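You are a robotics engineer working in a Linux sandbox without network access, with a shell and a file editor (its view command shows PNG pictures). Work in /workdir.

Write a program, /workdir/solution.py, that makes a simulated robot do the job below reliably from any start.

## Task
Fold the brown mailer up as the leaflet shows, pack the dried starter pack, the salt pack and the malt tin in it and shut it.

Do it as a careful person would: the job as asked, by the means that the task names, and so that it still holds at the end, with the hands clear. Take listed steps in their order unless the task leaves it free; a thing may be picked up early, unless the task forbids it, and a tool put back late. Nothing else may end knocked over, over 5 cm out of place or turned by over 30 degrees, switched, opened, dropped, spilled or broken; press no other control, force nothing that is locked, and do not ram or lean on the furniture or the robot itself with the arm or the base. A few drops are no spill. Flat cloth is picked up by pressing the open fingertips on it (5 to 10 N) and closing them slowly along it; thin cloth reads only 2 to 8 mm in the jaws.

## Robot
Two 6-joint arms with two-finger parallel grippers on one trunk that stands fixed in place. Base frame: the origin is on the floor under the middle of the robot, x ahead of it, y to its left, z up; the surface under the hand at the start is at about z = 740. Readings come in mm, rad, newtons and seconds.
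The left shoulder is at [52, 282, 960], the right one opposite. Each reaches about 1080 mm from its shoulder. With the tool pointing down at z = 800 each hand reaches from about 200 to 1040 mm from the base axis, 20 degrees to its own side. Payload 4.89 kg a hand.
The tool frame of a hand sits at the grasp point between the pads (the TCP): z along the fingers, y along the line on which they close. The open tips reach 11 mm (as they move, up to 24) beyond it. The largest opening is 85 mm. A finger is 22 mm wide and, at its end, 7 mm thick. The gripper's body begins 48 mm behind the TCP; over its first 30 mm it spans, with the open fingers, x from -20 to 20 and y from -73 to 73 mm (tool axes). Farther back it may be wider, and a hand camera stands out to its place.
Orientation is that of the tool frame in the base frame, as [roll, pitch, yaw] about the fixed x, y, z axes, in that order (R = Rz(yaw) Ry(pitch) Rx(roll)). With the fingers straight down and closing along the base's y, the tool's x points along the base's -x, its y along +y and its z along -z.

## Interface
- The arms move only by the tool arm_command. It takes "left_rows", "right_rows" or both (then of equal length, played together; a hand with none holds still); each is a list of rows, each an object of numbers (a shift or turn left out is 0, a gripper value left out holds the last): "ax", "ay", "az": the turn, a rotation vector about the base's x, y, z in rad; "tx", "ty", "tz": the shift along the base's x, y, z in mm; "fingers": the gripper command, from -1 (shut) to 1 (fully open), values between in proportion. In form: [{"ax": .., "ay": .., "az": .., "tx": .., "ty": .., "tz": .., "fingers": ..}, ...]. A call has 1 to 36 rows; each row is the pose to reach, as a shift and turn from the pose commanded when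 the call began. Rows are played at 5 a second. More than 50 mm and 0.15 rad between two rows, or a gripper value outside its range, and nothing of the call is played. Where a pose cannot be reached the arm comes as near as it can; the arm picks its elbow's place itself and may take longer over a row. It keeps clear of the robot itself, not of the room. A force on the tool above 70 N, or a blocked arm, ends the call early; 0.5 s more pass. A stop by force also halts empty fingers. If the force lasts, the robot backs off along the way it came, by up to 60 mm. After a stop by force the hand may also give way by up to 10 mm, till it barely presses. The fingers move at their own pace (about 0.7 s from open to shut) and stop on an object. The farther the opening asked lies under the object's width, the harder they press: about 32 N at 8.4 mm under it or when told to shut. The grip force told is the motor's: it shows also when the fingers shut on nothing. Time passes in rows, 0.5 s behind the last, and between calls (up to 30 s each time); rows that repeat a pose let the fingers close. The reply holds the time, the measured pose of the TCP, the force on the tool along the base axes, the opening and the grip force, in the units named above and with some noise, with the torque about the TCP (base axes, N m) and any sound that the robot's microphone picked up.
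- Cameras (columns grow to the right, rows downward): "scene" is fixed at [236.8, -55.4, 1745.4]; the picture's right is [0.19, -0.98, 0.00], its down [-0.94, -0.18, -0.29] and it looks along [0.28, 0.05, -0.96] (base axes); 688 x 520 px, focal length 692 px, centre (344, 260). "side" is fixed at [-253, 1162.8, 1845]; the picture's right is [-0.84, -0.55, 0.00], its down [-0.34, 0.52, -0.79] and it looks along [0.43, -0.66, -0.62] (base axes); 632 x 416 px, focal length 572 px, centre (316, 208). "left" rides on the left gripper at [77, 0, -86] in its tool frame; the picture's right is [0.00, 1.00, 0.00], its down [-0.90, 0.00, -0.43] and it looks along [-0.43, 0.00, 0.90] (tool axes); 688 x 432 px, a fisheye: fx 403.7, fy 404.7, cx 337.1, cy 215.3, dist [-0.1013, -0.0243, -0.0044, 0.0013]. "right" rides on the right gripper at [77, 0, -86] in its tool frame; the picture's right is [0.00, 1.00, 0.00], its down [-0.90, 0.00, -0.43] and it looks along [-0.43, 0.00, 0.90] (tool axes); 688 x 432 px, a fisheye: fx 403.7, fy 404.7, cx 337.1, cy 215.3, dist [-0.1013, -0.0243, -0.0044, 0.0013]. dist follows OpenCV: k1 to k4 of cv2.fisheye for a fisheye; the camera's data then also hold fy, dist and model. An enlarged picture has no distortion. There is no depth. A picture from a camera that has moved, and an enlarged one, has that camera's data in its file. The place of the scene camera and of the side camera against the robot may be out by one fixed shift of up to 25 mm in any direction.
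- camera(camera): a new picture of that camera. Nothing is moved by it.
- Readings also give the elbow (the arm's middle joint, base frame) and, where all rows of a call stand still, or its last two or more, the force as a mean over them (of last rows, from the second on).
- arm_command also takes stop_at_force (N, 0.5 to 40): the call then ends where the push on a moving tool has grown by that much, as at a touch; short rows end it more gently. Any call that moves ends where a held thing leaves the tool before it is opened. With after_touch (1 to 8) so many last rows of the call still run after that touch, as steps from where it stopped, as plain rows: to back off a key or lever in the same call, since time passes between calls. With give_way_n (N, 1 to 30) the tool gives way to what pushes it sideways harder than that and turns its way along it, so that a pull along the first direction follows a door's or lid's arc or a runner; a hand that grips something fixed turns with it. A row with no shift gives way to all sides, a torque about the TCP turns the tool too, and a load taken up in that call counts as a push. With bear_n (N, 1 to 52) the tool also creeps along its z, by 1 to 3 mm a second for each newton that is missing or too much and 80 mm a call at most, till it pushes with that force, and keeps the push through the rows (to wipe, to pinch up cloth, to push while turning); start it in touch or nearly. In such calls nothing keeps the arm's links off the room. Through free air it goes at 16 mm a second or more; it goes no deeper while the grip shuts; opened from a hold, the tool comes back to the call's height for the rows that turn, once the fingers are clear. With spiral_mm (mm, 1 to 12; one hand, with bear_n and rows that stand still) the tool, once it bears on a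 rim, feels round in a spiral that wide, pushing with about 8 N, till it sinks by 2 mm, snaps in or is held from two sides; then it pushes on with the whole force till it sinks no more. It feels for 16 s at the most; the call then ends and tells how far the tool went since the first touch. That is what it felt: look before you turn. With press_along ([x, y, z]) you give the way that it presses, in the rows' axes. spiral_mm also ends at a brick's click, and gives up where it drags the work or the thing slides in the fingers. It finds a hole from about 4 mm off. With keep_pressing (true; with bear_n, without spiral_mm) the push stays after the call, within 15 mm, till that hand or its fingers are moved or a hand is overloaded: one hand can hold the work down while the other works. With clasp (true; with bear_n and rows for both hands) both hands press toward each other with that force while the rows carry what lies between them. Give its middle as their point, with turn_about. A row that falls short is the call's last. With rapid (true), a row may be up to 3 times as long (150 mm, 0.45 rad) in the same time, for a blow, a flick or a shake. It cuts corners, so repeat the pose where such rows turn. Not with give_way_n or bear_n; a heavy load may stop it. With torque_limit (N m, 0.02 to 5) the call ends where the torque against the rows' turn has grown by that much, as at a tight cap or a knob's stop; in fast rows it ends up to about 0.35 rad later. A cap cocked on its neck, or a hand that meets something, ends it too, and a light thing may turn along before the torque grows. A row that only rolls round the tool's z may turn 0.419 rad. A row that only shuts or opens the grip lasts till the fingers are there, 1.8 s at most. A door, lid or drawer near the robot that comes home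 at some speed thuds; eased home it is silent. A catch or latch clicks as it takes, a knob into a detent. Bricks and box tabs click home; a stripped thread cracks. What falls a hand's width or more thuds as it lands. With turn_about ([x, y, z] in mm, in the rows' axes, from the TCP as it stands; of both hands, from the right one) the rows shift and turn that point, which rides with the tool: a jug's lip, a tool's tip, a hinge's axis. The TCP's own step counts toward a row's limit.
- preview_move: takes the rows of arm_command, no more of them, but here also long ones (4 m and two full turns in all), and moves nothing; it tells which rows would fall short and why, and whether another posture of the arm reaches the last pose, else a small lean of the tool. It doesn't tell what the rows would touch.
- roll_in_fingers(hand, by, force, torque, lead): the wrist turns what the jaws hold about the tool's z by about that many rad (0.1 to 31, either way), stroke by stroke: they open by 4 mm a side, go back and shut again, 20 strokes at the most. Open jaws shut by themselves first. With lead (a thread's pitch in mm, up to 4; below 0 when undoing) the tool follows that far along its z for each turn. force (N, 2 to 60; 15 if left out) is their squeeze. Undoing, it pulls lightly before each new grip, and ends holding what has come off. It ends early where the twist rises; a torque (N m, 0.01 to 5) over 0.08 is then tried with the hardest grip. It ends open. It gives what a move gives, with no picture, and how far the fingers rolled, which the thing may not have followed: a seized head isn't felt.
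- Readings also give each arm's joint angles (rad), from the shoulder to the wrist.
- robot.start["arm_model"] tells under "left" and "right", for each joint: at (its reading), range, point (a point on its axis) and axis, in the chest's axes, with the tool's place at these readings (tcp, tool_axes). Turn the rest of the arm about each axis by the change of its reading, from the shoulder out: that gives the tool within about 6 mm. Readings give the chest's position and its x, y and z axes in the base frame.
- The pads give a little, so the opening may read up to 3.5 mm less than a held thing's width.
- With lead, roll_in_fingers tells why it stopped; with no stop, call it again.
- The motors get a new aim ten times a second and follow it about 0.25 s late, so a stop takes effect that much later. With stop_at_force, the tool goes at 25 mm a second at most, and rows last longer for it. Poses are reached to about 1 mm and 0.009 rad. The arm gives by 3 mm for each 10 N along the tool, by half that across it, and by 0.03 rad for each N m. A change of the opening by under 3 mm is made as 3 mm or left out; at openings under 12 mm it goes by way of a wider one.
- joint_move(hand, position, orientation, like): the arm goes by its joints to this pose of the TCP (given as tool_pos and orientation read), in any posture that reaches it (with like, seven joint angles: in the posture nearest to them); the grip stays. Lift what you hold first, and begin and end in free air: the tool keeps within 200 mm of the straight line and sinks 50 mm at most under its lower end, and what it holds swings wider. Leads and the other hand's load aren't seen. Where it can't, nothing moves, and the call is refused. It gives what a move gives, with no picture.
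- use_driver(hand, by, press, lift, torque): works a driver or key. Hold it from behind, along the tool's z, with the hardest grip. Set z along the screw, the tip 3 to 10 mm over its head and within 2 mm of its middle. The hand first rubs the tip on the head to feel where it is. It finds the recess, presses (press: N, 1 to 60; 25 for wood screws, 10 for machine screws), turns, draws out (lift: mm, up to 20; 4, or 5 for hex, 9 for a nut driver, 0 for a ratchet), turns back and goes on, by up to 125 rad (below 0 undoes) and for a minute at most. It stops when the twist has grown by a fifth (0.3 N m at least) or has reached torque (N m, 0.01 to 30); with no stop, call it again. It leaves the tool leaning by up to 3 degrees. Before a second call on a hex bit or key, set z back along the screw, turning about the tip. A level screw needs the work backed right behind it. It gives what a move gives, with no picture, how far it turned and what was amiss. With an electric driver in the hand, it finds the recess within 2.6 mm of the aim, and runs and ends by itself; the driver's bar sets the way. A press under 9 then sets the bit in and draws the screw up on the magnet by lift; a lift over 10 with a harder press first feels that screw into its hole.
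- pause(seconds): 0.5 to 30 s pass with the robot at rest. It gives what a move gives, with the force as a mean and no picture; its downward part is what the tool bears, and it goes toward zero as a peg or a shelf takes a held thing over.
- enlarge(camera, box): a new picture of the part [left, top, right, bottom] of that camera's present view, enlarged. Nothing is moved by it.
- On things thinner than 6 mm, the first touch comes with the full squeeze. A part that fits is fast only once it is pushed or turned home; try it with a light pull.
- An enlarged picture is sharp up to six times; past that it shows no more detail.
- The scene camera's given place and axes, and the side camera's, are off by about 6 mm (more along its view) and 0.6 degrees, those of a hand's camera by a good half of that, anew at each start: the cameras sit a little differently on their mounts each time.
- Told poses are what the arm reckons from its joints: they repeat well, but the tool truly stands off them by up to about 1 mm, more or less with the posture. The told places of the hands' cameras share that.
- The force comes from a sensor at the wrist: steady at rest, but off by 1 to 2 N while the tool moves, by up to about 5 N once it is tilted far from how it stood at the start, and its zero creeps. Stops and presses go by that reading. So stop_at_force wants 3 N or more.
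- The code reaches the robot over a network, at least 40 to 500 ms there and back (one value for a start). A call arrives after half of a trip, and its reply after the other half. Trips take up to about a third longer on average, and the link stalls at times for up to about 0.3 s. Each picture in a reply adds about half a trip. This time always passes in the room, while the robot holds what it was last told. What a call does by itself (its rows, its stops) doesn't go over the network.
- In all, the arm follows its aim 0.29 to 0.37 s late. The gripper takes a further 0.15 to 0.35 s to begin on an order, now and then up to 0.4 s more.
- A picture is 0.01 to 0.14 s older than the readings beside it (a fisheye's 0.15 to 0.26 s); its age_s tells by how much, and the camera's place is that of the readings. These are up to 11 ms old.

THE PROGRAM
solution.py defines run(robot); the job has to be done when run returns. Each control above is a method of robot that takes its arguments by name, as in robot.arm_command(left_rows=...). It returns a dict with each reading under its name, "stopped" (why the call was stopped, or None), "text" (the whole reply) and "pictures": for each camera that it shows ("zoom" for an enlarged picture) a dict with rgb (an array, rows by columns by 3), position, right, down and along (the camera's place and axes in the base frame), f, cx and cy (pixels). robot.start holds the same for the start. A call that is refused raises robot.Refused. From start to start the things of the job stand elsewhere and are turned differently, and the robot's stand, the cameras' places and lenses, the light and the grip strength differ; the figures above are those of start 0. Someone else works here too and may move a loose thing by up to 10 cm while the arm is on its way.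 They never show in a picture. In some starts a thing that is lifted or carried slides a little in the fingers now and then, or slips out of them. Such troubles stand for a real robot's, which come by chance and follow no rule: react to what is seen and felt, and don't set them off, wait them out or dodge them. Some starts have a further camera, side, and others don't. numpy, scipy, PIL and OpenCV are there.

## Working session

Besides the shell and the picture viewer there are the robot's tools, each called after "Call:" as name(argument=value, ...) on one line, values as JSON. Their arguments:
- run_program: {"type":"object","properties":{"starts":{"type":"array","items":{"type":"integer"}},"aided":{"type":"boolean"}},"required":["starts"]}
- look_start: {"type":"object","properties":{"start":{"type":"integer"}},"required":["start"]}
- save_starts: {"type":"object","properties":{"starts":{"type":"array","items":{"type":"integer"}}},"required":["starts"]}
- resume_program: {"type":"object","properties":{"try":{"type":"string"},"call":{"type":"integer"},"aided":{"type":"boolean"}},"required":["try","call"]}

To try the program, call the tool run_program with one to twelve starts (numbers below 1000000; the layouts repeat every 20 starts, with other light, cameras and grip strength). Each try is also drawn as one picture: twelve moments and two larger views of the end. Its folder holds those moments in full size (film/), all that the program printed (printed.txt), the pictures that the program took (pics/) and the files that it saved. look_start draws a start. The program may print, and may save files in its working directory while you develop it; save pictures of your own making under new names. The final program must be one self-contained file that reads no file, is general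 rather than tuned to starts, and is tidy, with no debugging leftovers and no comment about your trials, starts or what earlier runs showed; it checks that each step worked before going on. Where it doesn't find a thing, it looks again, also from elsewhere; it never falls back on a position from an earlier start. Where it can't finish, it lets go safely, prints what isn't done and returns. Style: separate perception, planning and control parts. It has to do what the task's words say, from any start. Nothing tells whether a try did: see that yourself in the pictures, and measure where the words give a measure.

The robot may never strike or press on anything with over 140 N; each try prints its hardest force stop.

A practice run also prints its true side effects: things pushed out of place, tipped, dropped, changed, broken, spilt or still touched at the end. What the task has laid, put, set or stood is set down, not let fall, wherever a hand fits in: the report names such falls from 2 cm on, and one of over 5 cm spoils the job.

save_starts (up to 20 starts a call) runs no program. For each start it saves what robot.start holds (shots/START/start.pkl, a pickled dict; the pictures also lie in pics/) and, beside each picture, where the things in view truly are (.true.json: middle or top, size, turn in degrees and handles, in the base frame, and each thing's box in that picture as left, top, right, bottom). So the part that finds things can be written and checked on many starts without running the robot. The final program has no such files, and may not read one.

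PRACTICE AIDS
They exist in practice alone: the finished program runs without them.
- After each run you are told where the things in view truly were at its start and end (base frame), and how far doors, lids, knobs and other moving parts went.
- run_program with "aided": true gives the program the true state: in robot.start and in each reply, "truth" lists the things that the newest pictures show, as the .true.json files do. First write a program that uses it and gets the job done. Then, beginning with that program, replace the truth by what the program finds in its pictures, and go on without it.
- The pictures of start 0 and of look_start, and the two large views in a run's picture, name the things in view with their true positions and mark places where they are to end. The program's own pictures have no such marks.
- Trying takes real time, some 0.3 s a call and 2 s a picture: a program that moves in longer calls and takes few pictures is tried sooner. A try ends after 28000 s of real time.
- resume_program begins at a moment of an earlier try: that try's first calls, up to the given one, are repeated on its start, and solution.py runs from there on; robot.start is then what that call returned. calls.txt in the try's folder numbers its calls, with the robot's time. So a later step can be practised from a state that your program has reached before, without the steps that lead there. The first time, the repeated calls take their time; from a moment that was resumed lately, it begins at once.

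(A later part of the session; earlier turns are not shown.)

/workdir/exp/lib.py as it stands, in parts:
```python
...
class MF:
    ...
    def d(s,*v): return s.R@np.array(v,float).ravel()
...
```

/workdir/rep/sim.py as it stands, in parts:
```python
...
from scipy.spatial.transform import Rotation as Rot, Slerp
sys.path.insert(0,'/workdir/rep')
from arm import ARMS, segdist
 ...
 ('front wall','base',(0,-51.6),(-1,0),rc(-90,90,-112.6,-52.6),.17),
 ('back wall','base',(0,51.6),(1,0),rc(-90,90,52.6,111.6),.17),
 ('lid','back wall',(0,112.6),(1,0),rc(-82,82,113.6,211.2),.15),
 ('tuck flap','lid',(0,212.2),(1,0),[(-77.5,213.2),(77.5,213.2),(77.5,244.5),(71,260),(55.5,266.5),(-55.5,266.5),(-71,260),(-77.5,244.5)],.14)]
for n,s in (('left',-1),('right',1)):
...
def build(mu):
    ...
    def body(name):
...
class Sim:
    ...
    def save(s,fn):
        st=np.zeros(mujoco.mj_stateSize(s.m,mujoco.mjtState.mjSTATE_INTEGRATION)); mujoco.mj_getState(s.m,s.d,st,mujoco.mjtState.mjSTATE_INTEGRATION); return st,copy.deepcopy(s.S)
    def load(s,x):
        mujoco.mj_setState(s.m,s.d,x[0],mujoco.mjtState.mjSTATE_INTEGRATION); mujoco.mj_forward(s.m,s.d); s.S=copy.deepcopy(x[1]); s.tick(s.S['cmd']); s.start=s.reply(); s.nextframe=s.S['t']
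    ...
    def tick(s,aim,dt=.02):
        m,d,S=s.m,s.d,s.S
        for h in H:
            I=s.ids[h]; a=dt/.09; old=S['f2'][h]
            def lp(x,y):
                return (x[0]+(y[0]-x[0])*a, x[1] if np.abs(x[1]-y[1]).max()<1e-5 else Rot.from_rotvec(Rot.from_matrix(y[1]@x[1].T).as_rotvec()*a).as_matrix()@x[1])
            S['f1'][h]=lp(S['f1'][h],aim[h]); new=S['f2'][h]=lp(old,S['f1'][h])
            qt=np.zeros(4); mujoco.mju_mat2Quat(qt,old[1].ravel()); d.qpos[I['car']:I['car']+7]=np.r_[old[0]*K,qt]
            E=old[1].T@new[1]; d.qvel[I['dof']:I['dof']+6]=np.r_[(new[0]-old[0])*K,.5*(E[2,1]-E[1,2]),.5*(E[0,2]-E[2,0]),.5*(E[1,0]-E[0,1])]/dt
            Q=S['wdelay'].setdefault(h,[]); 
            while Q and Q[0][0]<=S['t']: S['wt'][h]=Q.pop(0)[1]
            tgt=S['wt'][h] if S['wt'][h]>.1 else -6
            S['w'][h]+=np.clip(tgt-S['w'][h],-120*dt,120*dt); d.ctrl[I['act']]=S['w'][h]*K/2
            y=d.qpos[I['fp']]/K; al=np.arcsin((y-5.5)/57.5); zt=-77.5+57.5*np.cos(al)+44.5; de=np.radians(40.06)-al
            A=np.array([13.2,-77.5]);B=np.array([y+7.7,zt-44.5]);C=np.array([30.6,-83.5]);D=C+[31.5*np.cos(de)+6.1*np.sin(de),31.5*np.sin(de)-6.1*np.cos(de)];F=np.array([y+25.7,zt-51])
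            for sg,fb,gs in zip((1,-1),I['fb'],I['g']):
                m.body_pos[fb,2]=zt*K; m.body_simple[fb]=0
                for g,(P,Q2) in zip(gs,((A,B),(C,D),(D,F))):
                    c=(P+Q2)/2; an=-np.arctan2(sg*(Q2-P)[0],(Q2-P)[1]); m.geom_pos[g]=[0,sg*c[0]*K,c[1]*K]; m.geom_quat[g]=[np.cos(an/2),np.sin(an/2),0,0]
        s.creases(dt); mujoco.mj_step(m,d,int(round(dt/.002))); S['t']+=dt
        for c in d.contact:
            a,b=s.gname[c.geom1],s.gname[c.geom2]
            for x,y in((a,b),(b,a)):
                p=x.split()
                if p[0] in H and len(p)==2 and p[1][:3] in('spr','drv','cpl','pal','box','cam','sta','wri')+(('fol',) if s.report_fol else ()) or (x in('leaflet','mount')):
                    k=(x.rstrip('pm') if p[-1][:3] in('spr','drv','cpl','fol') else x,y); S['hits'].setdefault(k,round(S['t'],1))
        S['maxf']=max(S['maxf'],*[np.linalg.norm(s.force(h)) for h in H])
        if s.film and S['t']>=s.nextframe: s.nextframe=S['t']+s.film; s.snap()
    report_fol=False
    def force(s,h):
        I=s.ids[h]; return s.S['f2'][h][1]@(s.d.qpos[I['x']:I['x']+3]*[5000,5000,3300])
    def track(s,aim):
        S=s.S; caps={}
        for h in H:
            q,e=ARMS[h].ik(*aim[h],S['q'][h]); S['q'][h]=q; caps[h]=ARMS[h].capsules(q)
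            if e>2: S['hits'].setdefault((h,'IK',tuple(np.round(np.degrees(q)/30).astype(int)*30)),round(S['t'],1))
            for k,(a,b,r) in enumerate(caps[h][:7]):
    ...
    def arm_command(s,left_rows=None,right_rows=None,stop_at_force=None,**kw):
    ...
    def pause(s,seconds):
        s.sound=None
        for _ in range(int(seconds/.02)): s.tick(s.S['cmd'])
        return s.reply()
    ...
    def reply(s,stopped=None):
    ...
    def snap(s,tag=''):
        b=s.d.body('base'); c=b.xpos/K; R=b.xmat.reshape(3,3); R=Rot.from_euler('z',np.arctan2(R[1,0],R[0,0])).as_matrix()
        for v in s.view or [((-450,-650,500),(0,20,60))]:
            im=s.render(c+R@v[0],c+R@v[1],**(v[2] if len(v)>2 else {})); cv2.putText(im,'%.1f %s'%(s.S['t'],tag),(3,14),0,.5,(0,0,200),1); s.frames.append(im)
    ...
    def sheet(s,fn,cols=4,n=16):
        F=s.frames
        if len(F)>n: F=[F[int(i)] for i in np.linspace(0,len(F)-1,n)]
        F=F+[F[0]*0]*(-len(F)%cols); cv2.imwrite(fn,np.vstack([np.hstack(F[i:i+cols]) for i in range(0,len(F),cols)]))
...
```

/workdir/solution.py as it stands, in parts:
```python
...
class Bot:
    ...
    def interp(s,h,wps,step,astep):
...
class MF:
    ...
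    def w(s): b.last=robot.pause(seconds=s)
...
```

View /workdir/view/a.png

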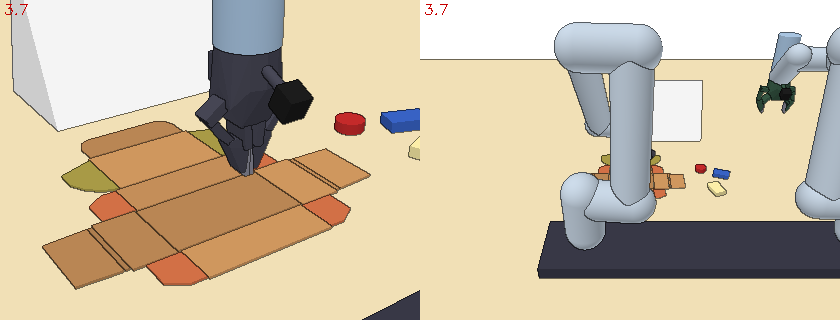

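```bash
cd /workdir
cat > src/a_geometry.py <<'EOF'
import numpy as np
import cv2
from scipy.optimize import least_squares
from scipy.spatial.transform import Rotation

# ======================================================================================
# Geometry: small helpers, the gripper and the mailer (mm and degrees throughout)
# ======================================================================================

U, V, UP = np.eye(3)
SIDE = {"left": -1, "right": 1}
OTHER = {"left": "right", "right": "left"}


class Trouble(Exception):
    """A step could not be done."""


def vec(*values):
    return np.array(values, float)


def unit(v):
    return np.asarray(v, float) / np.linalg.norm(v)


def sin(degrees):
    return np.sin(np.radians(degrees))


def cos(degrees):
    return np.cos(np.radians(degrees))


def wrap(degrees, period=360.0):
    return (degrees + period / 2) % period - period / 2


def turn(axis, degrees):
    return Rotation.from_rotvec(unit(axis) * np.radians(degrees)).as_matrix()


def sweep(first, last, step):
    return np.linspace(first, last, int(np.ceil(abs(last - first) / step)) + 1)


class Frame:
    """A place and an orientation."""

    def __init__(self, origin, axes):
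        self.origin, self.axes = np.asarray(origin, float), np.asarray(axes, float)

    @classmethod
    def level(cls, x, y, z, yaw):
        return cls((x, y, z), turn(UP, yaw))

    @property
    def yaw(self):
        return np.degrees(np.arctan2(self.axes[1, 0], self.axes[0, 0]))

    def __mul__(self, other):
        return Frame(self.world(other.origin), self.axes @ other.axes)

    def inverse(self):
        return Frame(-self.origin @ self.axes, self.axes.T)

    def world(self, points):
        return np.asarray(points) @ self.axes.T + self.origin

    def local(self, points):
        return (np.asarray(points) - self.origin) @ self.axes

    def moved(self, shift):
        return Frame(self.origin + shift, self.axes)

    def drawn_back(self, distance):
        return self.moved(-distance * self.axes[:, 2])


PAD_HALF_WIDTH, PAD_THICKNESS = 11.0, 6.7


def tip_length(opening):
    """How far the fingertips reach beyond the TCP at this opening."""
    return np.sqrt(57.5 ** 2 - (opening / 2 - 5.5) ** 2) - 33.0


def stance(camera, lean_u=0.0, lean_v=0.0):
    """Tool axes with the fingers down, the wrist leaning so, and the camera toward `camera`."""
    z = -unit((np.tan(np.radians(lean_u)), np.tan(np.radians(lean_v)), 1.0))
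    x = unit(camera - z * (camera @ z))
    return np.column_stack([x, np.cross(z, x), z])


def tip_at(point, axes, opening=0.0):
    """The tool pose with the middle between the fingertips at `point`."""
    return Frame(point - axes[:, 2] * tip_length(opening), axes)


def tip_against(point, push, axes, opening=0.0):
    """The tool pose whose fingertips, moving along `push`, just reach `point`."""
    reach = PAD_HALF_WIDTH * abs(axes[:, 0] @ push) + (opening / 2 + PAD_THICKNESS) * abs(axes[:, 1] @ push)
    return tip_at(point - reach * push, axes, opening)
EOF
cat > src/d_control.py <<'EOF'

# ======================================================================================
# Control: moving the two hands
# ======================================================================================

class Hands:
    """Turns paths of tool poses into the robot's rows and keeps the latest readings."""

    def __init__(self, robot):
        self.robot, self.reply = robot, robot.start
        self.aim = {hand: self.pose(hand) for hand in SIDE}

    def pose(self, hand):
        axes = Rotation.from_euler("xyz", self.reply[hand + "_orientation"]).as_matrix()
        return Frame(self.reply[hand + "_tool_pos"], axes)

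    def force(self, hand):
        return np.array(self.reply[hand + "_force"], float)

    def opening(self, hand):
        return float(self.reply[hand + "_gripper_width"])

    def wait(self, seconds):
        self.reply = self.robot.pause(seconds=seconds)

    def _steps(self, hand, path, step):
        """Cuts a path of poses, or (pose, opening) pairs, into steps that one row can make."""
        here, steps = self.aim[hand], []
        for stop in path:
            there, opening = stop if isinstance(stop, tuple) else (stop, None)
            shift = there.origin - here.origin
            spin = Rotation.from_matrix(there.axes @ here.axes.T).as_rotvec()
            count = max(1, int(np.ceil(max(np.linalg.norm(shift) / step, np.linalg.norm(spin) / 0.145) - 1e-6)))
            for part in np.arange(1, count + 1) / count:
                axes = Rotation.from_rotvec(spin * part).as_matrix() @ here.axes
                steps.append((Frame(here.origin + shift * part, axes), opening))
            here = there
        return steps

    def _row(self, hand, pose, opening):
        start = self.aim[hand]
        spin = Rotation.from_matrix(pose.axes @ start.axes.T).as_rotvec()
        row = dict(zip(("tx", "ty", "tz", "ax", "ay", "az"), map(float, np.r_[pose.origin - start.origin, spin])))
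        if opening is not None:
            row["fingers"] = float(np.clip(opening / 42.5 - 1, -1, 1))
        return row

    def play(self, paths, step=48.0, **options):
        """Moves the hands along their paths together; returns why it stopped early, or None."""
        steps = {hand: self._steps(hand, path, step) for hand, path in paths.items()}
        count = max(map(len, steps.values()))
        for first in range(0, count, 36):
            part = {hand: [each[min(i, len(each) - 1)] for i in range(first, min(first + 36, count))]
                    for hand, each in steps.items()}
            rows = {hand + "_rows": [self._row(hand, *each) for each in part[hand]] for hand in part}
            self.reply = self.robot.arm_command(**rows, **options)
            if self.reply["stopped"]:
                self.aim = {hand: self.pose(hand) for hand in SIDE}
                return self.reply["stopped"]
            self.aim.update({hand: part[hand][-1][0] for hand in part})
        return None

    def move(self, hand, path, step=48.0):
        stopped = self.play({hand: path}, step)
        if stopped:
            raise Trouble(f"the {hand} hand was stopped: {stopped}")

    def travel(self, hand, path, step=48.0):
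        """A move that ends in free air, where the reading of the pose can be taken as the aim."""
        self.move(hand, path, step)
        miss = np.linalg.norm(self.pose(hand).origin - self.aim[hand].origin)
        self.aim[hand] = self.pose(hand)
        if miss > 8:
            raise Trouble(f"the {hand} hand fell {miss:.0f} mm short")

    def press(self, hand, touch, force, give):
        """Goes down past the pose `touch` until the fingertips bear `force`; `give` is mm per N."""
        free = self.force(hand)[2]
        pose = touch.moved(-UP * give * force)
        self.move(hand, [touch.moved(UP * 2), pose], step=12)
        for _ in range(3):
            missing = force - (self.force(hand)[2] - free)
            if abs(missing) < max(1.2, 0.2 * force):
                break
            pose = pose.moved(-UP * give * missing)
            self.move(hand, [pose])
        return pose
EOF
cat > src/e_fold.py <<'EOF'

CARD = 3.0
HALF_DEPTH, HALF_LENGTH, EAR_HINGE, WALL = 51.6, 93.4, 90.0, 61.0
BACK_REACH, SIDE_REACH = 214.9, 126.9
CLEAR = 270.0


def panel_path(hinge, out, axes, angles, radii):
    """Tool poses that keep the fingertips' near edge on a panel's outer face as it swings up."""
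    near_edge = PAD_HALF_WIDTH * unit(axes[:, 0] * (axes[:, 0] @ out))
    return [tip_at(hinge + UP * CARD / 2 + r * (out * cos(a) + UP * sin(a))
                   + CARD / 2 * (out * sin(a) - UP * cos(a)) + near_edge, axes) for a, r in zip(angles, radii)]


class Job:
    def __init__(self, robot):
        self.hands = Hands(robot)
        self.box = None

    # --- moves in the mailer's frame ---
    def placed(self, path):
        return [(self.box * p[0], p[1]) if isinstance(p, tuple) else self.box * p for p in path]

    def move(self, hand, path, step=48.0):
        self.hands.move(hand, self.placed(path), step)

    def travel(self, hand, path, step=48.0):
        self.hands.travel(hand, self.placed(path), step)

    def here(self, hand):
        return self.box.inverse() * self.hands.aim[hand]

    def park(self, hand, before=()):
        s = SIDE[hand]
        self.travel(hand, [*before, tip_at(vec(s * 260, -20, 150), stance(-V, s * 25))])

    def hold_base(self, hand, u, v, lean_u, lean_v, force=28):
        s = SIDE[hand]
        touch = tip_against(vec(s * u, v, CARD), -UP, stance(s * U, s * lean_u, lean_v))
        self.travel(hand, [(touch.drawn_back(130), 0), touch.moved(UP * 12).drawn_back(10)])
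        self.hands.press(hand, self.box * touch, force, 0.33)

    def hold_side(self, hand, force=24):
        s = SIDE[hand]
        touch = tip_against(vec(s * 178, 0, CARD), -UP, stance(s * U, s * 22), 70)
        self.travel(hand, [(touch.drawn_back(80), 70), touch.moved(UP * 12)])
        self.hands.press(hand, self.box * touch, force, 0.33)

    def let_go(self, hand, distance=110):
        lifted = self.here(hand).moved(UP * 16)
        return [lifted, lifted.drawn_back(distance)]

    def bite(self, hand, hinge, out, reach, axes, squeeze):
        """Sets the fingertips on the table beside a flat panel's edge and against it."""
        beside, against = panel_path(hinge, out, axes, (0, 0), (reach + 5, reach - squeeze))
        self.travel(hand, [(beside.moved(UP * 110), 0), beside.moved(UP * 10)])
        down = self.hands.press(hand, self.box * beside, 3.0, 0.3)
        sunk = down.origin[2] - (self.box * beside).origin[2]
        self.move(hand, [against.moved(UP * sunk)] * 2, step=4)

    def front_wall(self, top=142, dwell=20):
        self.hold_base("left", 32, 16, 25, 0)
        hinge, axes = vec(45, -HALF_DEPTH, 0), stance(-V, 0, 3)
        self.bite("right", hinge, -V, WALL, axes, 6)
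        angles = np.r_[sweep(3, 30, 4), sweep(38, top, 9)]
        path = panel_path(hinge, -V, axes, angles, np.interp(angles, (60, 90), (55, 50)))
        self.move("right", path)
        self.hands.wait(dwell)
        back = panel_path(hinge, -V, axes, sweep(top, 60, 15), [50] * 9)
        self.travel("right", back + [back[-1].moved(UP * 80)])

    def back_wall(self, top=142, dwell=20):
        self.hold_side("right")
        self.travel("left", self.let_go("left"))
        hinge, axes = vec(20, HALF_DEPTH, 0), stance(-V, 0, -2)
        self.bite("left", hinge, V, BACK_REACH, axes, 2)
        angles = np.r_[sweep(1, 12, 2), sweep(16, 100, 6)]
        path = panel_path(hinge, V, axes, angles, BACK_REACH - np.interp(angles, (0, 15, 45, 90), (2, 3.5, 5, 12)))
        self.move("left", path)
EOF
cat > build.py <<'EOF'
import sys,glob
def text(parts): return ''.join(open(p).read() for p in parts)
if __name__=='__main__':
    open('/workdir/solution.py','w').write(text(sys.argv[1:]))
EOF
cat > rep/dev.py <<'EOF'
import sys,pickle,time; sys.path.insert(0,'/workdir/rep'); sys.path.insert(0,'/workdir')
from sim import *
np.set_printoptions(precision=1,suppress=True,linewidth=200)
def program(*extra):
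    G={}
    for p in ['a_geometry','d_control','e_fold',*extra]: exec(compile(open(f'/workdir/src/{p}.py').read(),p,'exec'),G)
    return G
def short(n): return ''.join(w[0] for w in n.split()) if n!='lid' else n
def rep(s,tag=''):
    r=s.reply(); t=r['truth'][0]
    print(tag,'t=%.0f'%r['time'],t['centre'],'%.1f %.1f'%(t['yaw'],t['tilt']),{short(k):round(v) for k,v in s.angles().items() if abs(v)>1.5},'F',s.force('left'),s.force('right'),'max %.0f'%s.S['maxf'],s.S['hits'] or ''); s.S['hits']={}; s.S['maxf']=0
def locate(G,j,s):
    t=s.reply()['truth'][0]; j.box=G['Frame'].level(t['centre'][0],t['centre'][1],740,t['yaw'])
def keep(n,j,s): pickle.dump((s.save(n),{h:(a.origin,a.axes) for h,a in j.hands.aim.items()}),open(f'/tmp/st_{n}.pkl','wb'))
def begin(G,n=None,**kw):
    s=Sim(**kw); 
    if n: x=pickle.load(open(f'/tmp/st_{n}.pkl','rb')); s.load(x[0])
    j=G['Job'](s); locate(G,j,s)
    if n: j.hands.aim={h:G['Frame'](*a) for h,a in x[1].items()}
    return s,j
EOF
cat > /tmp/t1.py <<'EOF'
from dev import *
G=program(); s,j=begin(G); s.view=[((650,-250,350),(0,40,60),dict(fov=40))]
j.park('right'); s.film=1.5
j.front_wall(dwell=3); rep(s,'front'); locate(G,j,s)
j.back_wall(); rep(s,'back'); s.snap()
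s.sheet('/workdir/view/a.png',4,16)
EOF
PYTHONPATH=rep python3 /tmp/t1.py
```

```text
Traceback (most recent call last):
  File "/tmp/t1.py", line 1, in <module>
    from dev import *
  File "/workdir/rep/dev.py", line 2, in <module>
    from sim import *
  File "/workdir/rep/sim.py", line 2, in <module>
    import numpy as np, mujoco, cv2, copy, pickle, sys
ModuleNotFoundError: No module named 'cv2'
```

View /workdir/view/a.png

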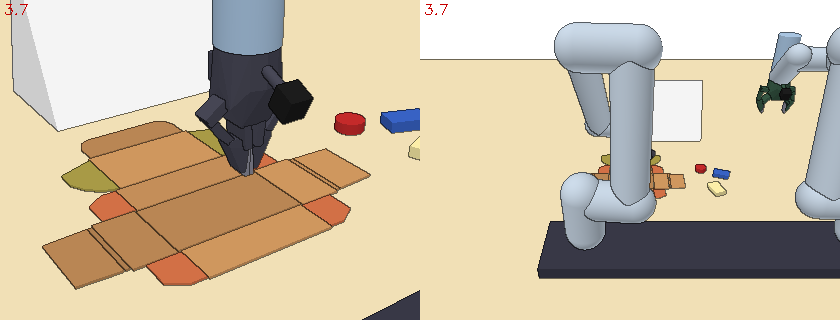

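```bash
cd /workdir; cat > r <<'EOF'
#!/bin/bash
PYTHONPATH=$PYTHONPATH:/workdir/rep:/workdir python3 "$@"
EOF
chmod +x r; ./r /tmp/t1.py
```

```text
front t=23 [442.  279.8 741.4] -87.7 0.0 {'fw': 72} F [ 5.2  0.4 31.6] [0. 0. 0.] max 50 {('left cpl', 'front wall'): 16.6, ('hands', 'left box', 'right drvp', 10): 20.5}
back t=40 [439.5 279.2 741.5] -87.1 0.0 {'fw': 72, 'bw': 2, 'lid': 5} F [0. 0. 0.] [-0.1 -0.1 25.8] max 32 
```

View /workdir/view/a.png

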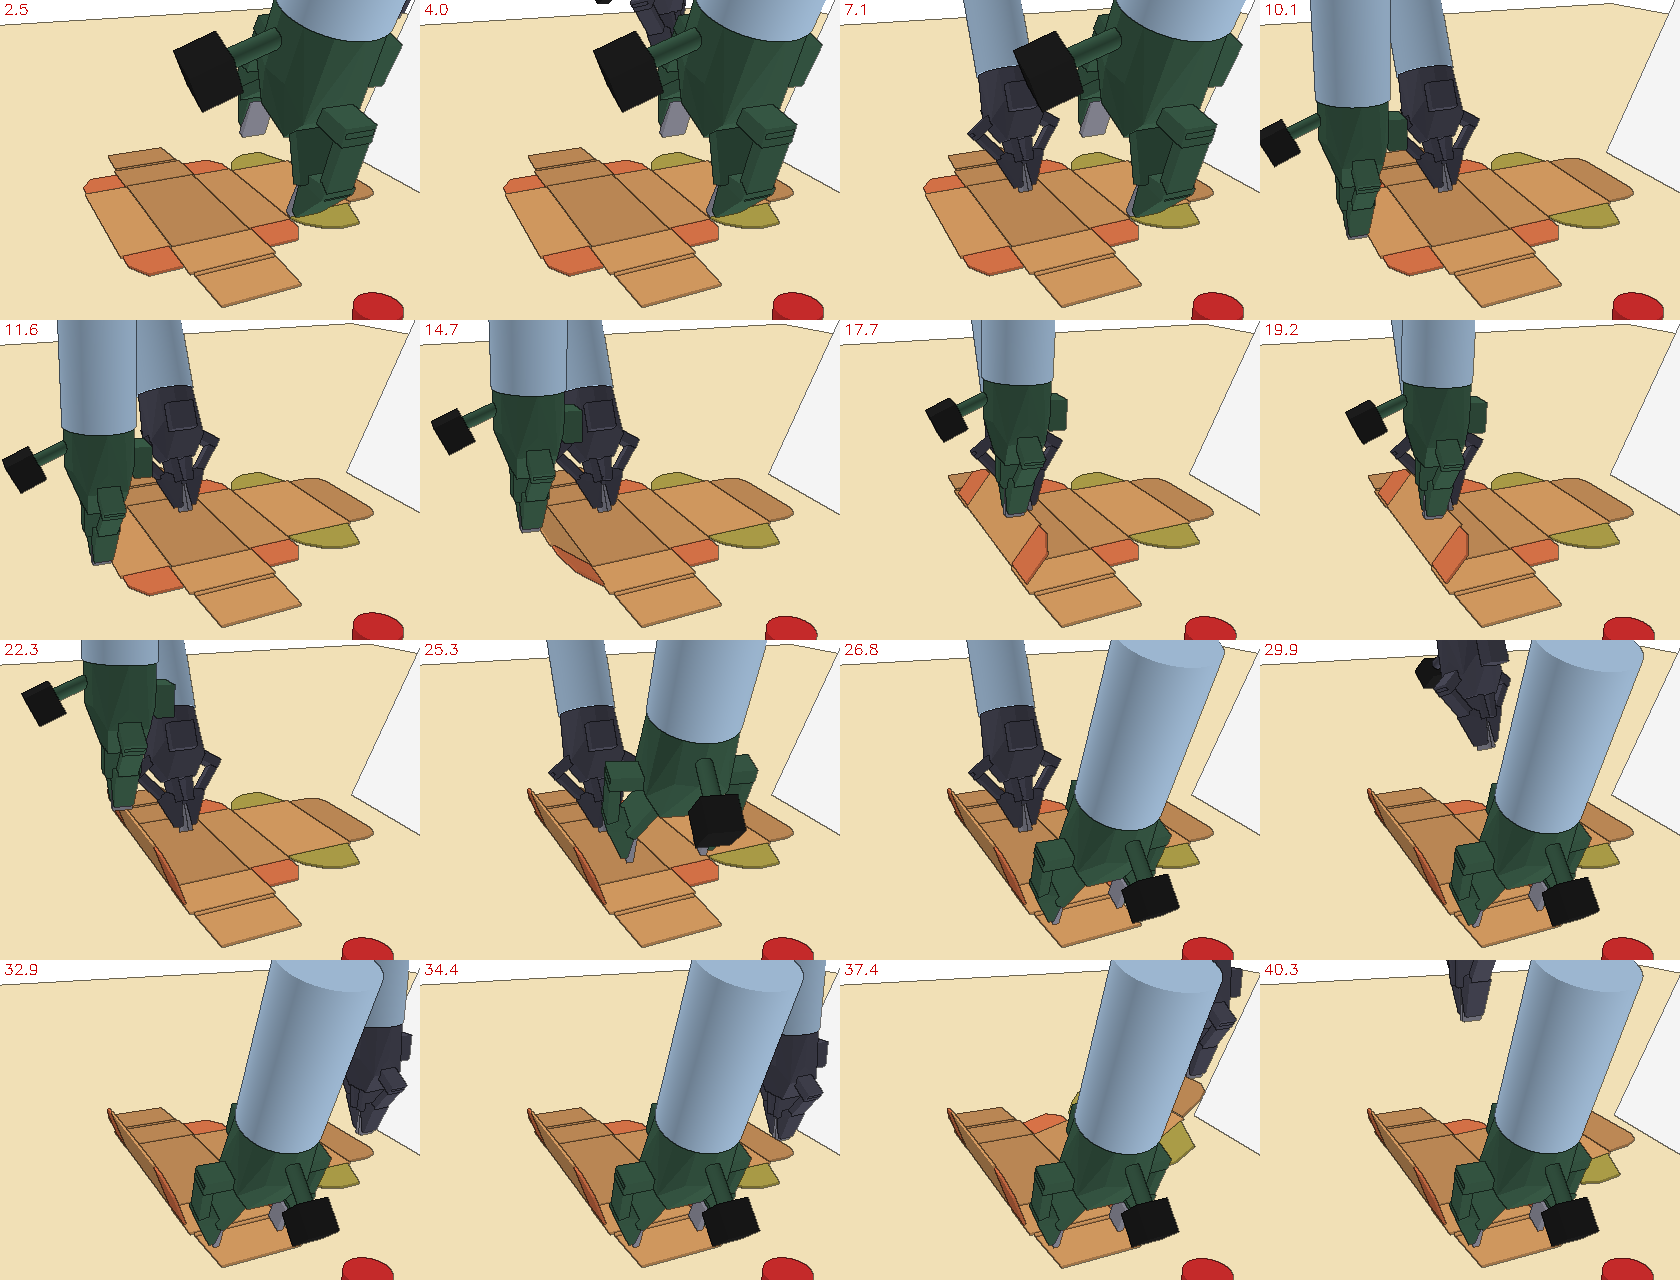

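```bash
cd /workdir; python3 - <<'EOF'
t=open('rep/sim.py').read()
t=t.replace("        if s.film and S['t']","        if s.trace and S['t']>=s.nexttrace:\n            s.nexttrace=S['t']+s.trace[0]-1e-6; A=s.angles(); R=s.d.body('base').xmat.reshape(3,3); h=s.trace[1]; print('   %.1f'%S['t'],[round(A[k]) for k in s.trace[2]],'F',s.force(h)@R,'tilt %.1f'%np.degrees(np.arccos(min(1,R[2,2]))))\n        if s.film and S['t']")
t=t.replace("    report_fol=False","    report_fol=False; trace=None; nexttrace=0")
open('rep/sim.py','w').write(t)
t=open('src/e_fold.py').read()
t=t.replace('''    def hold_base(self, hand, u, v, lean_u, lean_v, force=28):
        s = SIDE[hand]
        touch = tip_against(vec(s * u, v, CARD), -UP, stance(s * U, s * lean_u, lean_v))
''','''    def hold_base(self, hand, u, v, axes, force=28):
        touch = tip_against(vec(u, v, CARD), -UP, axes)
''').replace('''self.hold_base("left", 32, 16, 25, 0)
        hinge, axes = vec(45,''','''self.hold_base("left", 10, 20, stance(V - 1.3 * U, -24, 20))
        hinge, axes = vec(35,''')
open('src/e_fold.py','w').write(t)
EOF
cat > /tmp/t1.py <<'EOF'
from dev import *
G=program(); s,j=begin(G); s.view=[((650,-250,350),(0,40,60),dict(fov=40))]
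j.park('right')
j.front_wall(dwell=20); rep(s,'front'); locate(G,j,s); keep('front',j,s)
j.hold_side('right'); j.travel('left',j.let_go('left'))
V=G['V'];hinge, axes = G['vec'](20, 51.6, 0), G['stance'](-V, 0, -2)
j.bite("left", hinge, V, 214.9, axes, 2); rep(s,'bite')
s.trace=(.4,'left',['back wall','lid','tuck flap'])
angles = np.r_[G['sweep'](1, 12, 2), G['sweep'](16, 50, 6)]
j.move('left',G['panel_path'](hinge, V, axes, angles, 214.9 - np.interp(angles, (0, 15, 45, 90), (2, 3.5, 5, 12))))
EOF
./r /tmp/t1.py
```

```text
front t=41 [443.4 280.  741.4] -89.2 0.0 {'fw': 80} F [ 0.4  0.1 32.1] [0. 0. 0.] max 44 {('hands', 'left box', 'right box', 0): 38.3, ('hands', 'left box', 'right box', 10): 38.7}
bite t=54 [442.6 279.6 741.5] -89.0 0.0 {'fw': 80} F [6.6 1.2 3.2] [-0.6 -0.3 25.8] max 32 
   53.8 [0, 0, 0] F [-1.1  6.5  3.1] tilt 0.0
   54.2 [1, 1, 0] F [-2.2  5.  -0. ] tilt 0.0
   54.6 [3, 3, 1] F [-2.3  5.2  0.1] tilt 0.0
   55.0 [5, 5, 2] F [-2.2  5.1  0.2] tilt 0.1
   55.4 [7, 8, 4] F [-1.9  5.2  0.5] tilt 0.4
   55.8 [10, 17, 4] F [-0.6  1.9 -0.2] tilt 0.5
   56.2 [2, 5, 0] F [ 0. -0.  0.] tilt 0.0
   56.6 [1, 5, 0] F [-0.  0.  0.] tilt 0.0
   57.0 [1, 5, 0] F [-0.  0.  0.] tilt 0.0
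```

```bash
cd /workdir; cat > /tmp/t1.py <<'EOF'
from dev import *
G=program(); globals().update({k:G[k] for k in('V','U','UP','vec','stance','sweep','panel_path')})
s,j=begin(G,'front')
j.hold_side('right'); j.travel('left',j.let_go('left')); locate(G,j,s); keep('held',j,s)
for rot in (0,1,1.8):
  for d0,d1 in ((1,1),(1.5,2.5),(2,4),(3,3),(3,5)):
    s,j=begin(G,'held')
    hinge=vec(20,51.6,0)
    j.bite("left", hinge, V, 214.9, stance(-V,0,-2), d0)
    A=sweep(1,22,1.5); path=[panel_path(hinge,V,stance(-V,0,-2-rot*a),[a],[214.9-np.interp(a,(0,15),(d0,d1))])[0] for a in A]
    j.move('left',path); a=s.angles(); out=[round(a[k]) for k in('back wall','lid','tuck flap')]
    j.move('left',[path[-1].moved(V*40)]); a=s.angles(); print(rot,d0,d1,out,[round(a[k],1) for k in('back wall','lid','tuck flap')])
EOF
./r /tmp/t1.py
```

```text
0 1 1 [0, 0, 0] [np.float64(-0.0), np.float64(0.0), np.float64(-0.0)]
0 1.5 2.5 [14, 8, 3] [np.float64(1.5), np.float64(-0.6), np.float64(-0.1)]
0 2 4 [12, 12, 4] [np.float64(0.2), np.float64(1.0), np.float64(-0.1)]
0 3 3 [14, 8, 3] [np.float64(1.5), np.float64(-0.6), np.float64(-0.1)]
0 3 5 [10, 14, 4] [np.float64(0.0), np.float64(2.0), np.float64(-0.1)]
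1 1 1 [0, 0, 0] [np.float64(-0.0), np.float64(0.0), np.float64(0.0)]
1 1.5 2.5 [14, 8, 3] [np.float64(1.5), np.float64(-0.6), np.float64(-0.1)]
1 2 4 [12, 12, 4] [np.float64(0.2), np.float64(1.0), np.float64(-0.1)]
1 3 3 [14, 8, 3] [np.float64(1.5), np.float64(-0.6), np.float64(-0.1)]
1 3 5 [10, 13, 4] [np.float64(0.0), np.float64(1.9), np.float64(-0.1)]
1.8 1 1 [0, 0, 0] [np.float64(-0.0), np.float64(0.0), np.float64(-0.0)]
1.8 1.5 2.5 [1, -1, 0] [np.float64(1.2), np.float64(-0.6), np.float64(-0.1)]
1.8 2 4 [0, 2, 0] [np.float64(-0.2), np.float64(1.6), np.float64(-0.1)]
1.8 3 3 [0, -1, 0] [np.float64(0.4), np.float64(-0.5), np.float64(-0.0)]
1.8 3 5 [0, 2, 0] [np.float64(-0.2), np.float64(2.0), np.float64(-0.1)]
```

```bash
cd /workdir; python3 - <<'EOF'
t=open('src/e_fold.py').read()
i=t.index('    def back_wall')
t=t[:i]+'''    def edge_path(self, hinge, out, reach, angles, squeeze, margin, stances):
        """Poses that carry a long panel's edge along its arc, the tips `margin` below the edge."""
        path = []
        for a, d, axes in zip(angles, squeeze, stances):
            pose = panel_path(hinge, out, axes, [a], [reach - d])[0]
            path.append(pose.moved(-UP * min(margin, max(0.0, reach * sin(a) - 2))))
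        return path

    def prise(self, hand, hinge, out, reach, axes, squeeze, top):
        """Lifts a flat panel by its edge far enough for it to stay off the table."""
        self.bite(hand, hinge, out, reach, axes, squeeze)
        angles = sweep(1, top, 300 / reach)
        path = self.edge_path(hinge, out, reach, angles, squeeze + angles / 30, 0, [axes] * len(angles))
        down = self.edge_path(hinge, out, reach, sweep(top, 2, 8), [-8] * 20, 0, [axes] * 20)
        self.move(hand, path + down)

    def back_wall(self, top=142, dwell=20):
        self.hold_side("right")
        self.travel("left", self.let_go("left"))
        hinge, axes = vec(20, HALF_DEPTH, 0), stance(-V, 0, -2)
        self.prise("left", hinge, V, BACK_REACH, axes, 2.5, 26)
        angles = np.r_[sweep(3, 24, 3), sweep(30, 102, 8)]
        stances = [stance(-V, 0, np.interp(a, (30, 100), (-2, 22))) for a in angles]
        path = self.edge_path(hinge, V, BACK_REACH, angles, np.interp(angles, (0, 30, 90), (2.5, 3.5, 8)), 10, stances)
        axes = stances[-1]
        path += panel_path(hinge, V, axes, (106, 108, 110, 114, 122, 132, top), (165, 125, 85, 52, 52, 52, 52))
        self.move("left", path)
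        self.hands.wait(dwell)
        back = panel_path(hinge, V, axes, sweep(top, 60, 15), [52] * 9)
        self.travel("left", back + [back[-1].moved(vec(-60, 40, 40))])

    def ear(self, hand, end, top=162, dwell=3):
        """Folds the ear at this hand's side of the back (end 1) or front (end -1) wall."""
        s = SIDE[hand]
        hinge = vec(s * EAR_HINGE, end * (HALF_DEPTH + 1), 13)

        def pose(a):
            along, push = vec(s * cos(a), -end * sin(a), 0), vec(-s * sin(a), -end * cos(a), 0)
            axes = stance(-V, s * 43, end * np.interp(a, (0, 50, 120), (8, 0, -17 if end > 0 else -10)))
            return tip_against(hinge + 37 * along - push * CARD / 2, push, axes)

        start = pose(-28)
        self.travel(hand, [(start.drawn_back(110), 0), start])
        self.move(hand, [pose(a) for a in sweep(-15, top, 14)])
        self.hands.wait(dwell)
        self.travel(hand, [pose(a) for a in sweep(top, 55, 22)] + [pose(55).drawn_back(100)])

    def hold_inside(self, hand):
        s = SIDE[hand]
        self.hold_base(hand, s * 38, 2, stance(s * U, s * 17, -13))

    def side_wall(self, hand):
        s = SIDE[hand]
        hinge, axes = vec(s * HALF_LENGTH, -27, 0), stance(s * U, -s * 2, 0)
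        self.prise(hand, hinge, s * U, SIDE_REACH, axes, 3, 32)
        angles = np.r_[sweep(4, 28, 4), sweep(36, 96, 9)]
        stances = [stance(s * U, s * np.interp(a, (30, 90), (-2, 25)), 0) for a in angles]
        path = self.edge_path(hinge, s * U, SIDE_REACH, angles, np.interp(angles, (0, 30, 90), (3, 4, 10)), 10, stances)
        self.move(hand, path + path[-1:] * 2)
        self.travel(hand, [path[-1].moved(vec(s * 50, 0, 0)), path[-1].moved(vec(s * 120, 0, 20))])

    def roll(self, hand, gap=39.0):
        s = SIDE[hand]

        def pose(outer, top, r):
            """The inner fingertip on the inner wall, r from its crease."""
            way = lambda a: vec(s * cos(a), 0, sin(a))
            axes = stance(-V, s * np.interp(outer + top, (90, 160), (28, 0)), -10)
            touch = (vec(s * HALF_LENGTH, -4, CARD / 2) + WALL * way(outer) + (7 + r) * way(outer + top)
                     + (CARD / 2 + 3.3) * way(outer + top - 90))
            inward = -s * axes[:, 1] * np.sign(axes[0, 1])
            return tip_at(touch + 3.3 * axes[:, 2] - inward * (gap / 2 + 3.3), axes, gap)

        start = pose(30, 0, 45)
        self.travel(hand, [(start.moved(vec(s * 60, 0, 90)), gap), start.moved(vec(s * 40, 0, 0))])
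        path = [pose(a, 0, 42) for a in sweep(40, 90, 10)] + [pose(90, a, np.interp(a, (0, 90), (42, 32))) for a in sweep(12, 90, 13)]
        axes = path[-1].axes
        middle = HALF_LENGTH + CARD / 2 + 2 - gap / 2
        path += [tip_at(vec(s * middle, -4, z), axes, gap) for z in sweep(58, 22, 7)]
        self.move(hand, path)
        shut = tip_at(vec(s * 90, -4, 20), axes, 10)
        self.move(hand, [(shut, 0)] * 6, step=6)
'''
open('src/e_fold.py','w').write(t)
EOF
cat > /tmp/t1.py <<'EOF'
from dev import *
G=program(); s,j=begin(G,'front'); s.view=[((-550,-450,380),(0,20,70),dict(fov=42,W=380,Hh=290))]
s.film=1; j.back_wall(); rep(s,'back'); locate(G,j,s); keep('back',j,s); s.film=None; s.frames=s.frames[15:26:2][:4]
s.film=1.0; n=len(s.frames)
j.ear('left',1); rep(s,'lbe'); j.ear('left',-1); rep(s,'lfe'); keep('lears',j,s)
s.sheet('/workdir/view/a.png',4,16)
EOF
./r /tmp/t1.py
```

```text
back t=87 [437.6 279.1 741.5] -87.7 0.0 {'fw': 80, 'bw': 3, 'lid': 13} F [0. 0. 0.] [ 0.  -0.  25.8] max 32 
lbe t=99 [437.5 279.  741.5] -87.7 0.0 {'fw': 80, 'bw': 3, 'lid': 13} F [ 0. -0.  0.] [ 0.  -0.  25.8] max 26 
lfe t=110 [437.8 278.8 741.5] -87.8 0.0 {'fw': 80, 'bw': 3, 'lid': 13, 'lfe': 88} F [-0.  0.  0.] [ 0.  -0.1 25.8] max 26 
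```

View /workdir/view/a.png

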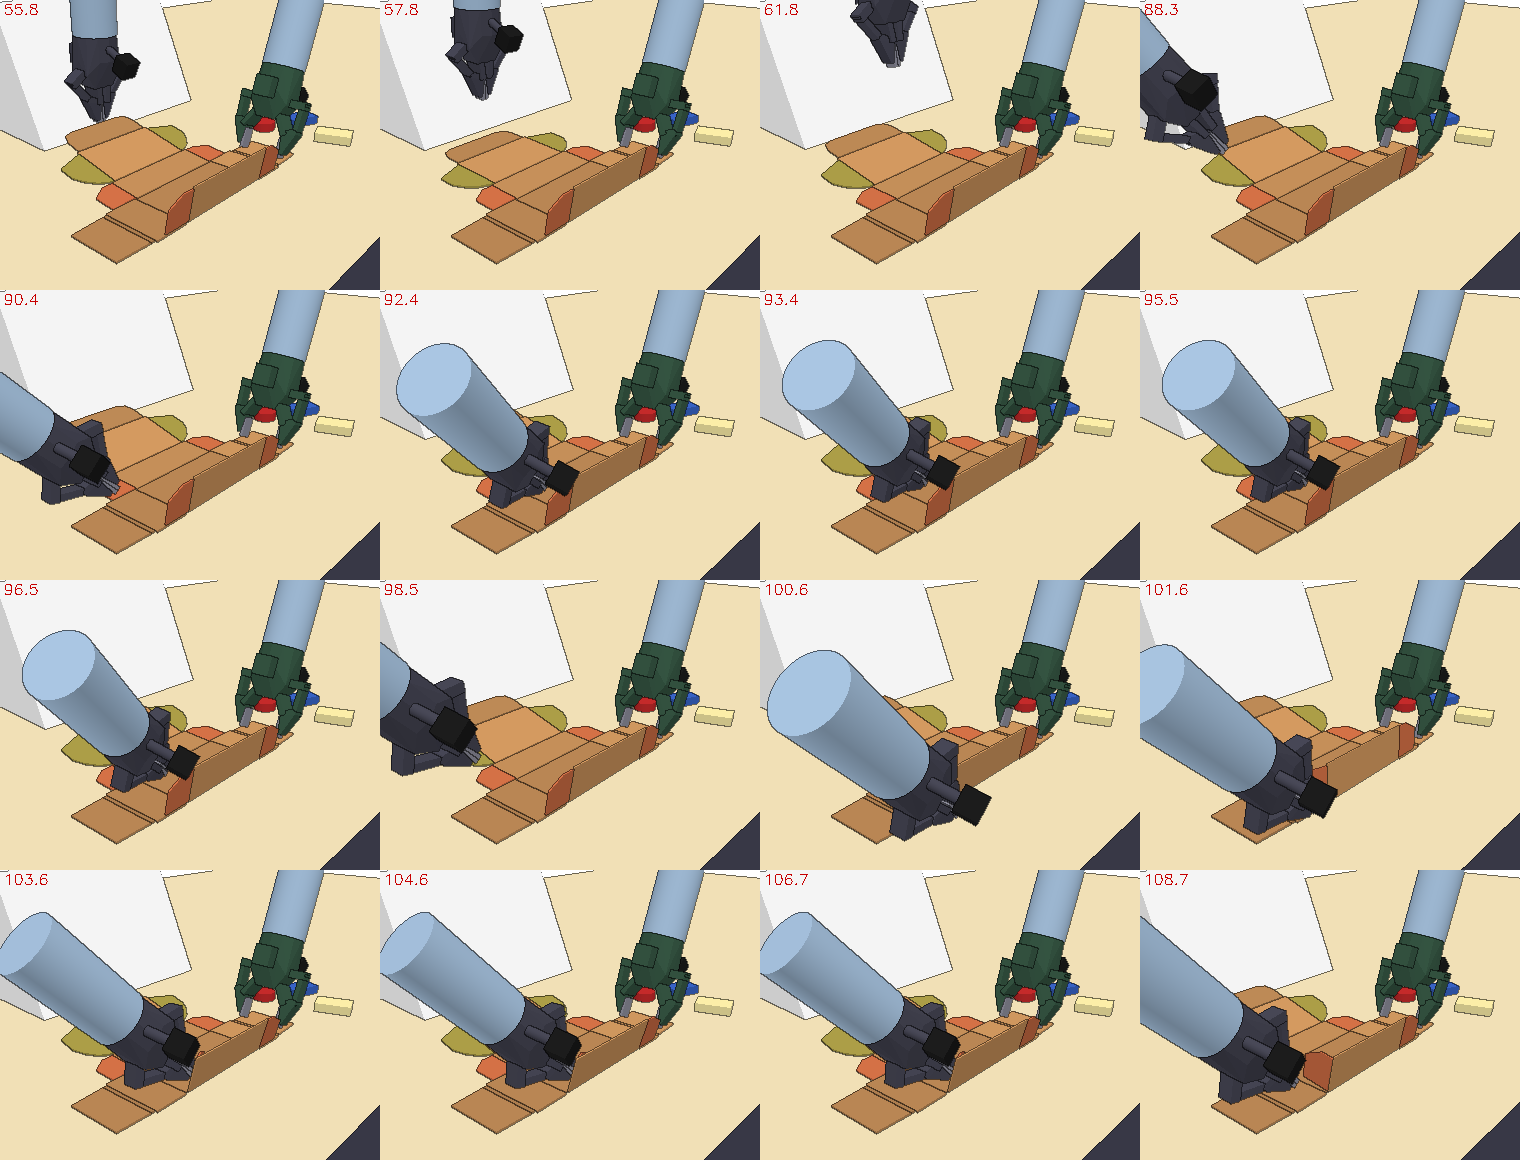

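```bash
cd /workdir; cat > /tmp/t1.py <<'EOF'
from dev import *
G=program(); s,j=begin(G,'front'); s.nexttrace=53
s.trace=(.4,'left',['back wall','lid','tuck flap'])
j.hands.wait=lambda t: sys.exit()
j.back_wall()
EOF
./r /tmp/t1.py | head -32
```

```text
   53.0 [0, 0, 0] F [-0.1  5.1  3.2] tilt 0.0
   53.4 [0, 0, 0] F [-1.5  8.8  3.3] tilt 0.0
   53.8 [0, 0, 0] F [-1.7  7.6  3.3] tilt 0.0
   54.2 [0, 1, 1] F [-2.5  5.6  0. ] tilt 0.0
   54.6 [2, 2, 1] F [-2.3  4.8  0. ] tilt 0.0
   55.0 [3, 4, 2] F [-2.   4.2  0. ] tilt 0.0
   55.4 [5, 5, 2] F [-1.6  3.6  0. ] tilt 0.1
   55.8 [7, 7, 3] F [-1.2  3.1 -0.1] tilt 0.3
   56.2 [8, 8, 3] F [-0.8  2.5 -0.2] tilt 0.5
   56.6 [10, 9, 4] F [-0.6  2.3 -0.2] tilt 0.7
   57.0 [13, 9, 4] F [-0.6  2.2 -0.2] tilt 0.8
   57.4 [16, 8, 4] F [-0.6  2.1 -0.1] tilt 0.8
   57.8 [4, 0, 0] F [-0.  0. -0.] tilt 0.0
   58.2 [3, -1, 0] F [-0.  0. -0.] tilt 0.0
   58.6 [3, -1, 0] F [0. 0. 0.] tilt 0.0
   59.0 [3, -1, 0] F [0. 0. 0.] tilt 0.0
   59.4 [3, -1, 0] F [0. 0. 0.] tilt 0.0
   59.8 [5, 0, 0] F [-0.8  3.5  0.2] tilt 0.0
   60.2 [8, 3, 1] F [-2.5  6.8  0.9] tilt 0.0
   60.6 [11, 7, 4] F [-3.   8.3  1.9] tilt 0.2
   61.0 [11, 18, 5] F [-2.4  6.5  2.3] tilt 0.4
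   61.4 [15, 33, 4] F [-0.7  2.   0.7] tilt 0.0
   61.8 [3, 14, 0] F [0. 0. 0.] tilt 0.0
   62.2 [3, 13, 0] F [0. 0. 0.] tilt 0.0
   62.6 [3, 14, 0] F [0. 0. 0.] tilt 0.0
   63.0 [3, 13, 0] F [0. 0. 0.] tilt 0.0
   63.4 [3, 13, 0] F [0. 0. 0.] tilt 0.0
   63.8 [3, 13, 0] F [0. 0. 0.] tilt 0.0
   64.2 [3, 13, 0] F [0. 0. 0.] tilt 0.0
   64.6 [3, 13, 0] F [0. 0. 0.] tilt 0.0
```

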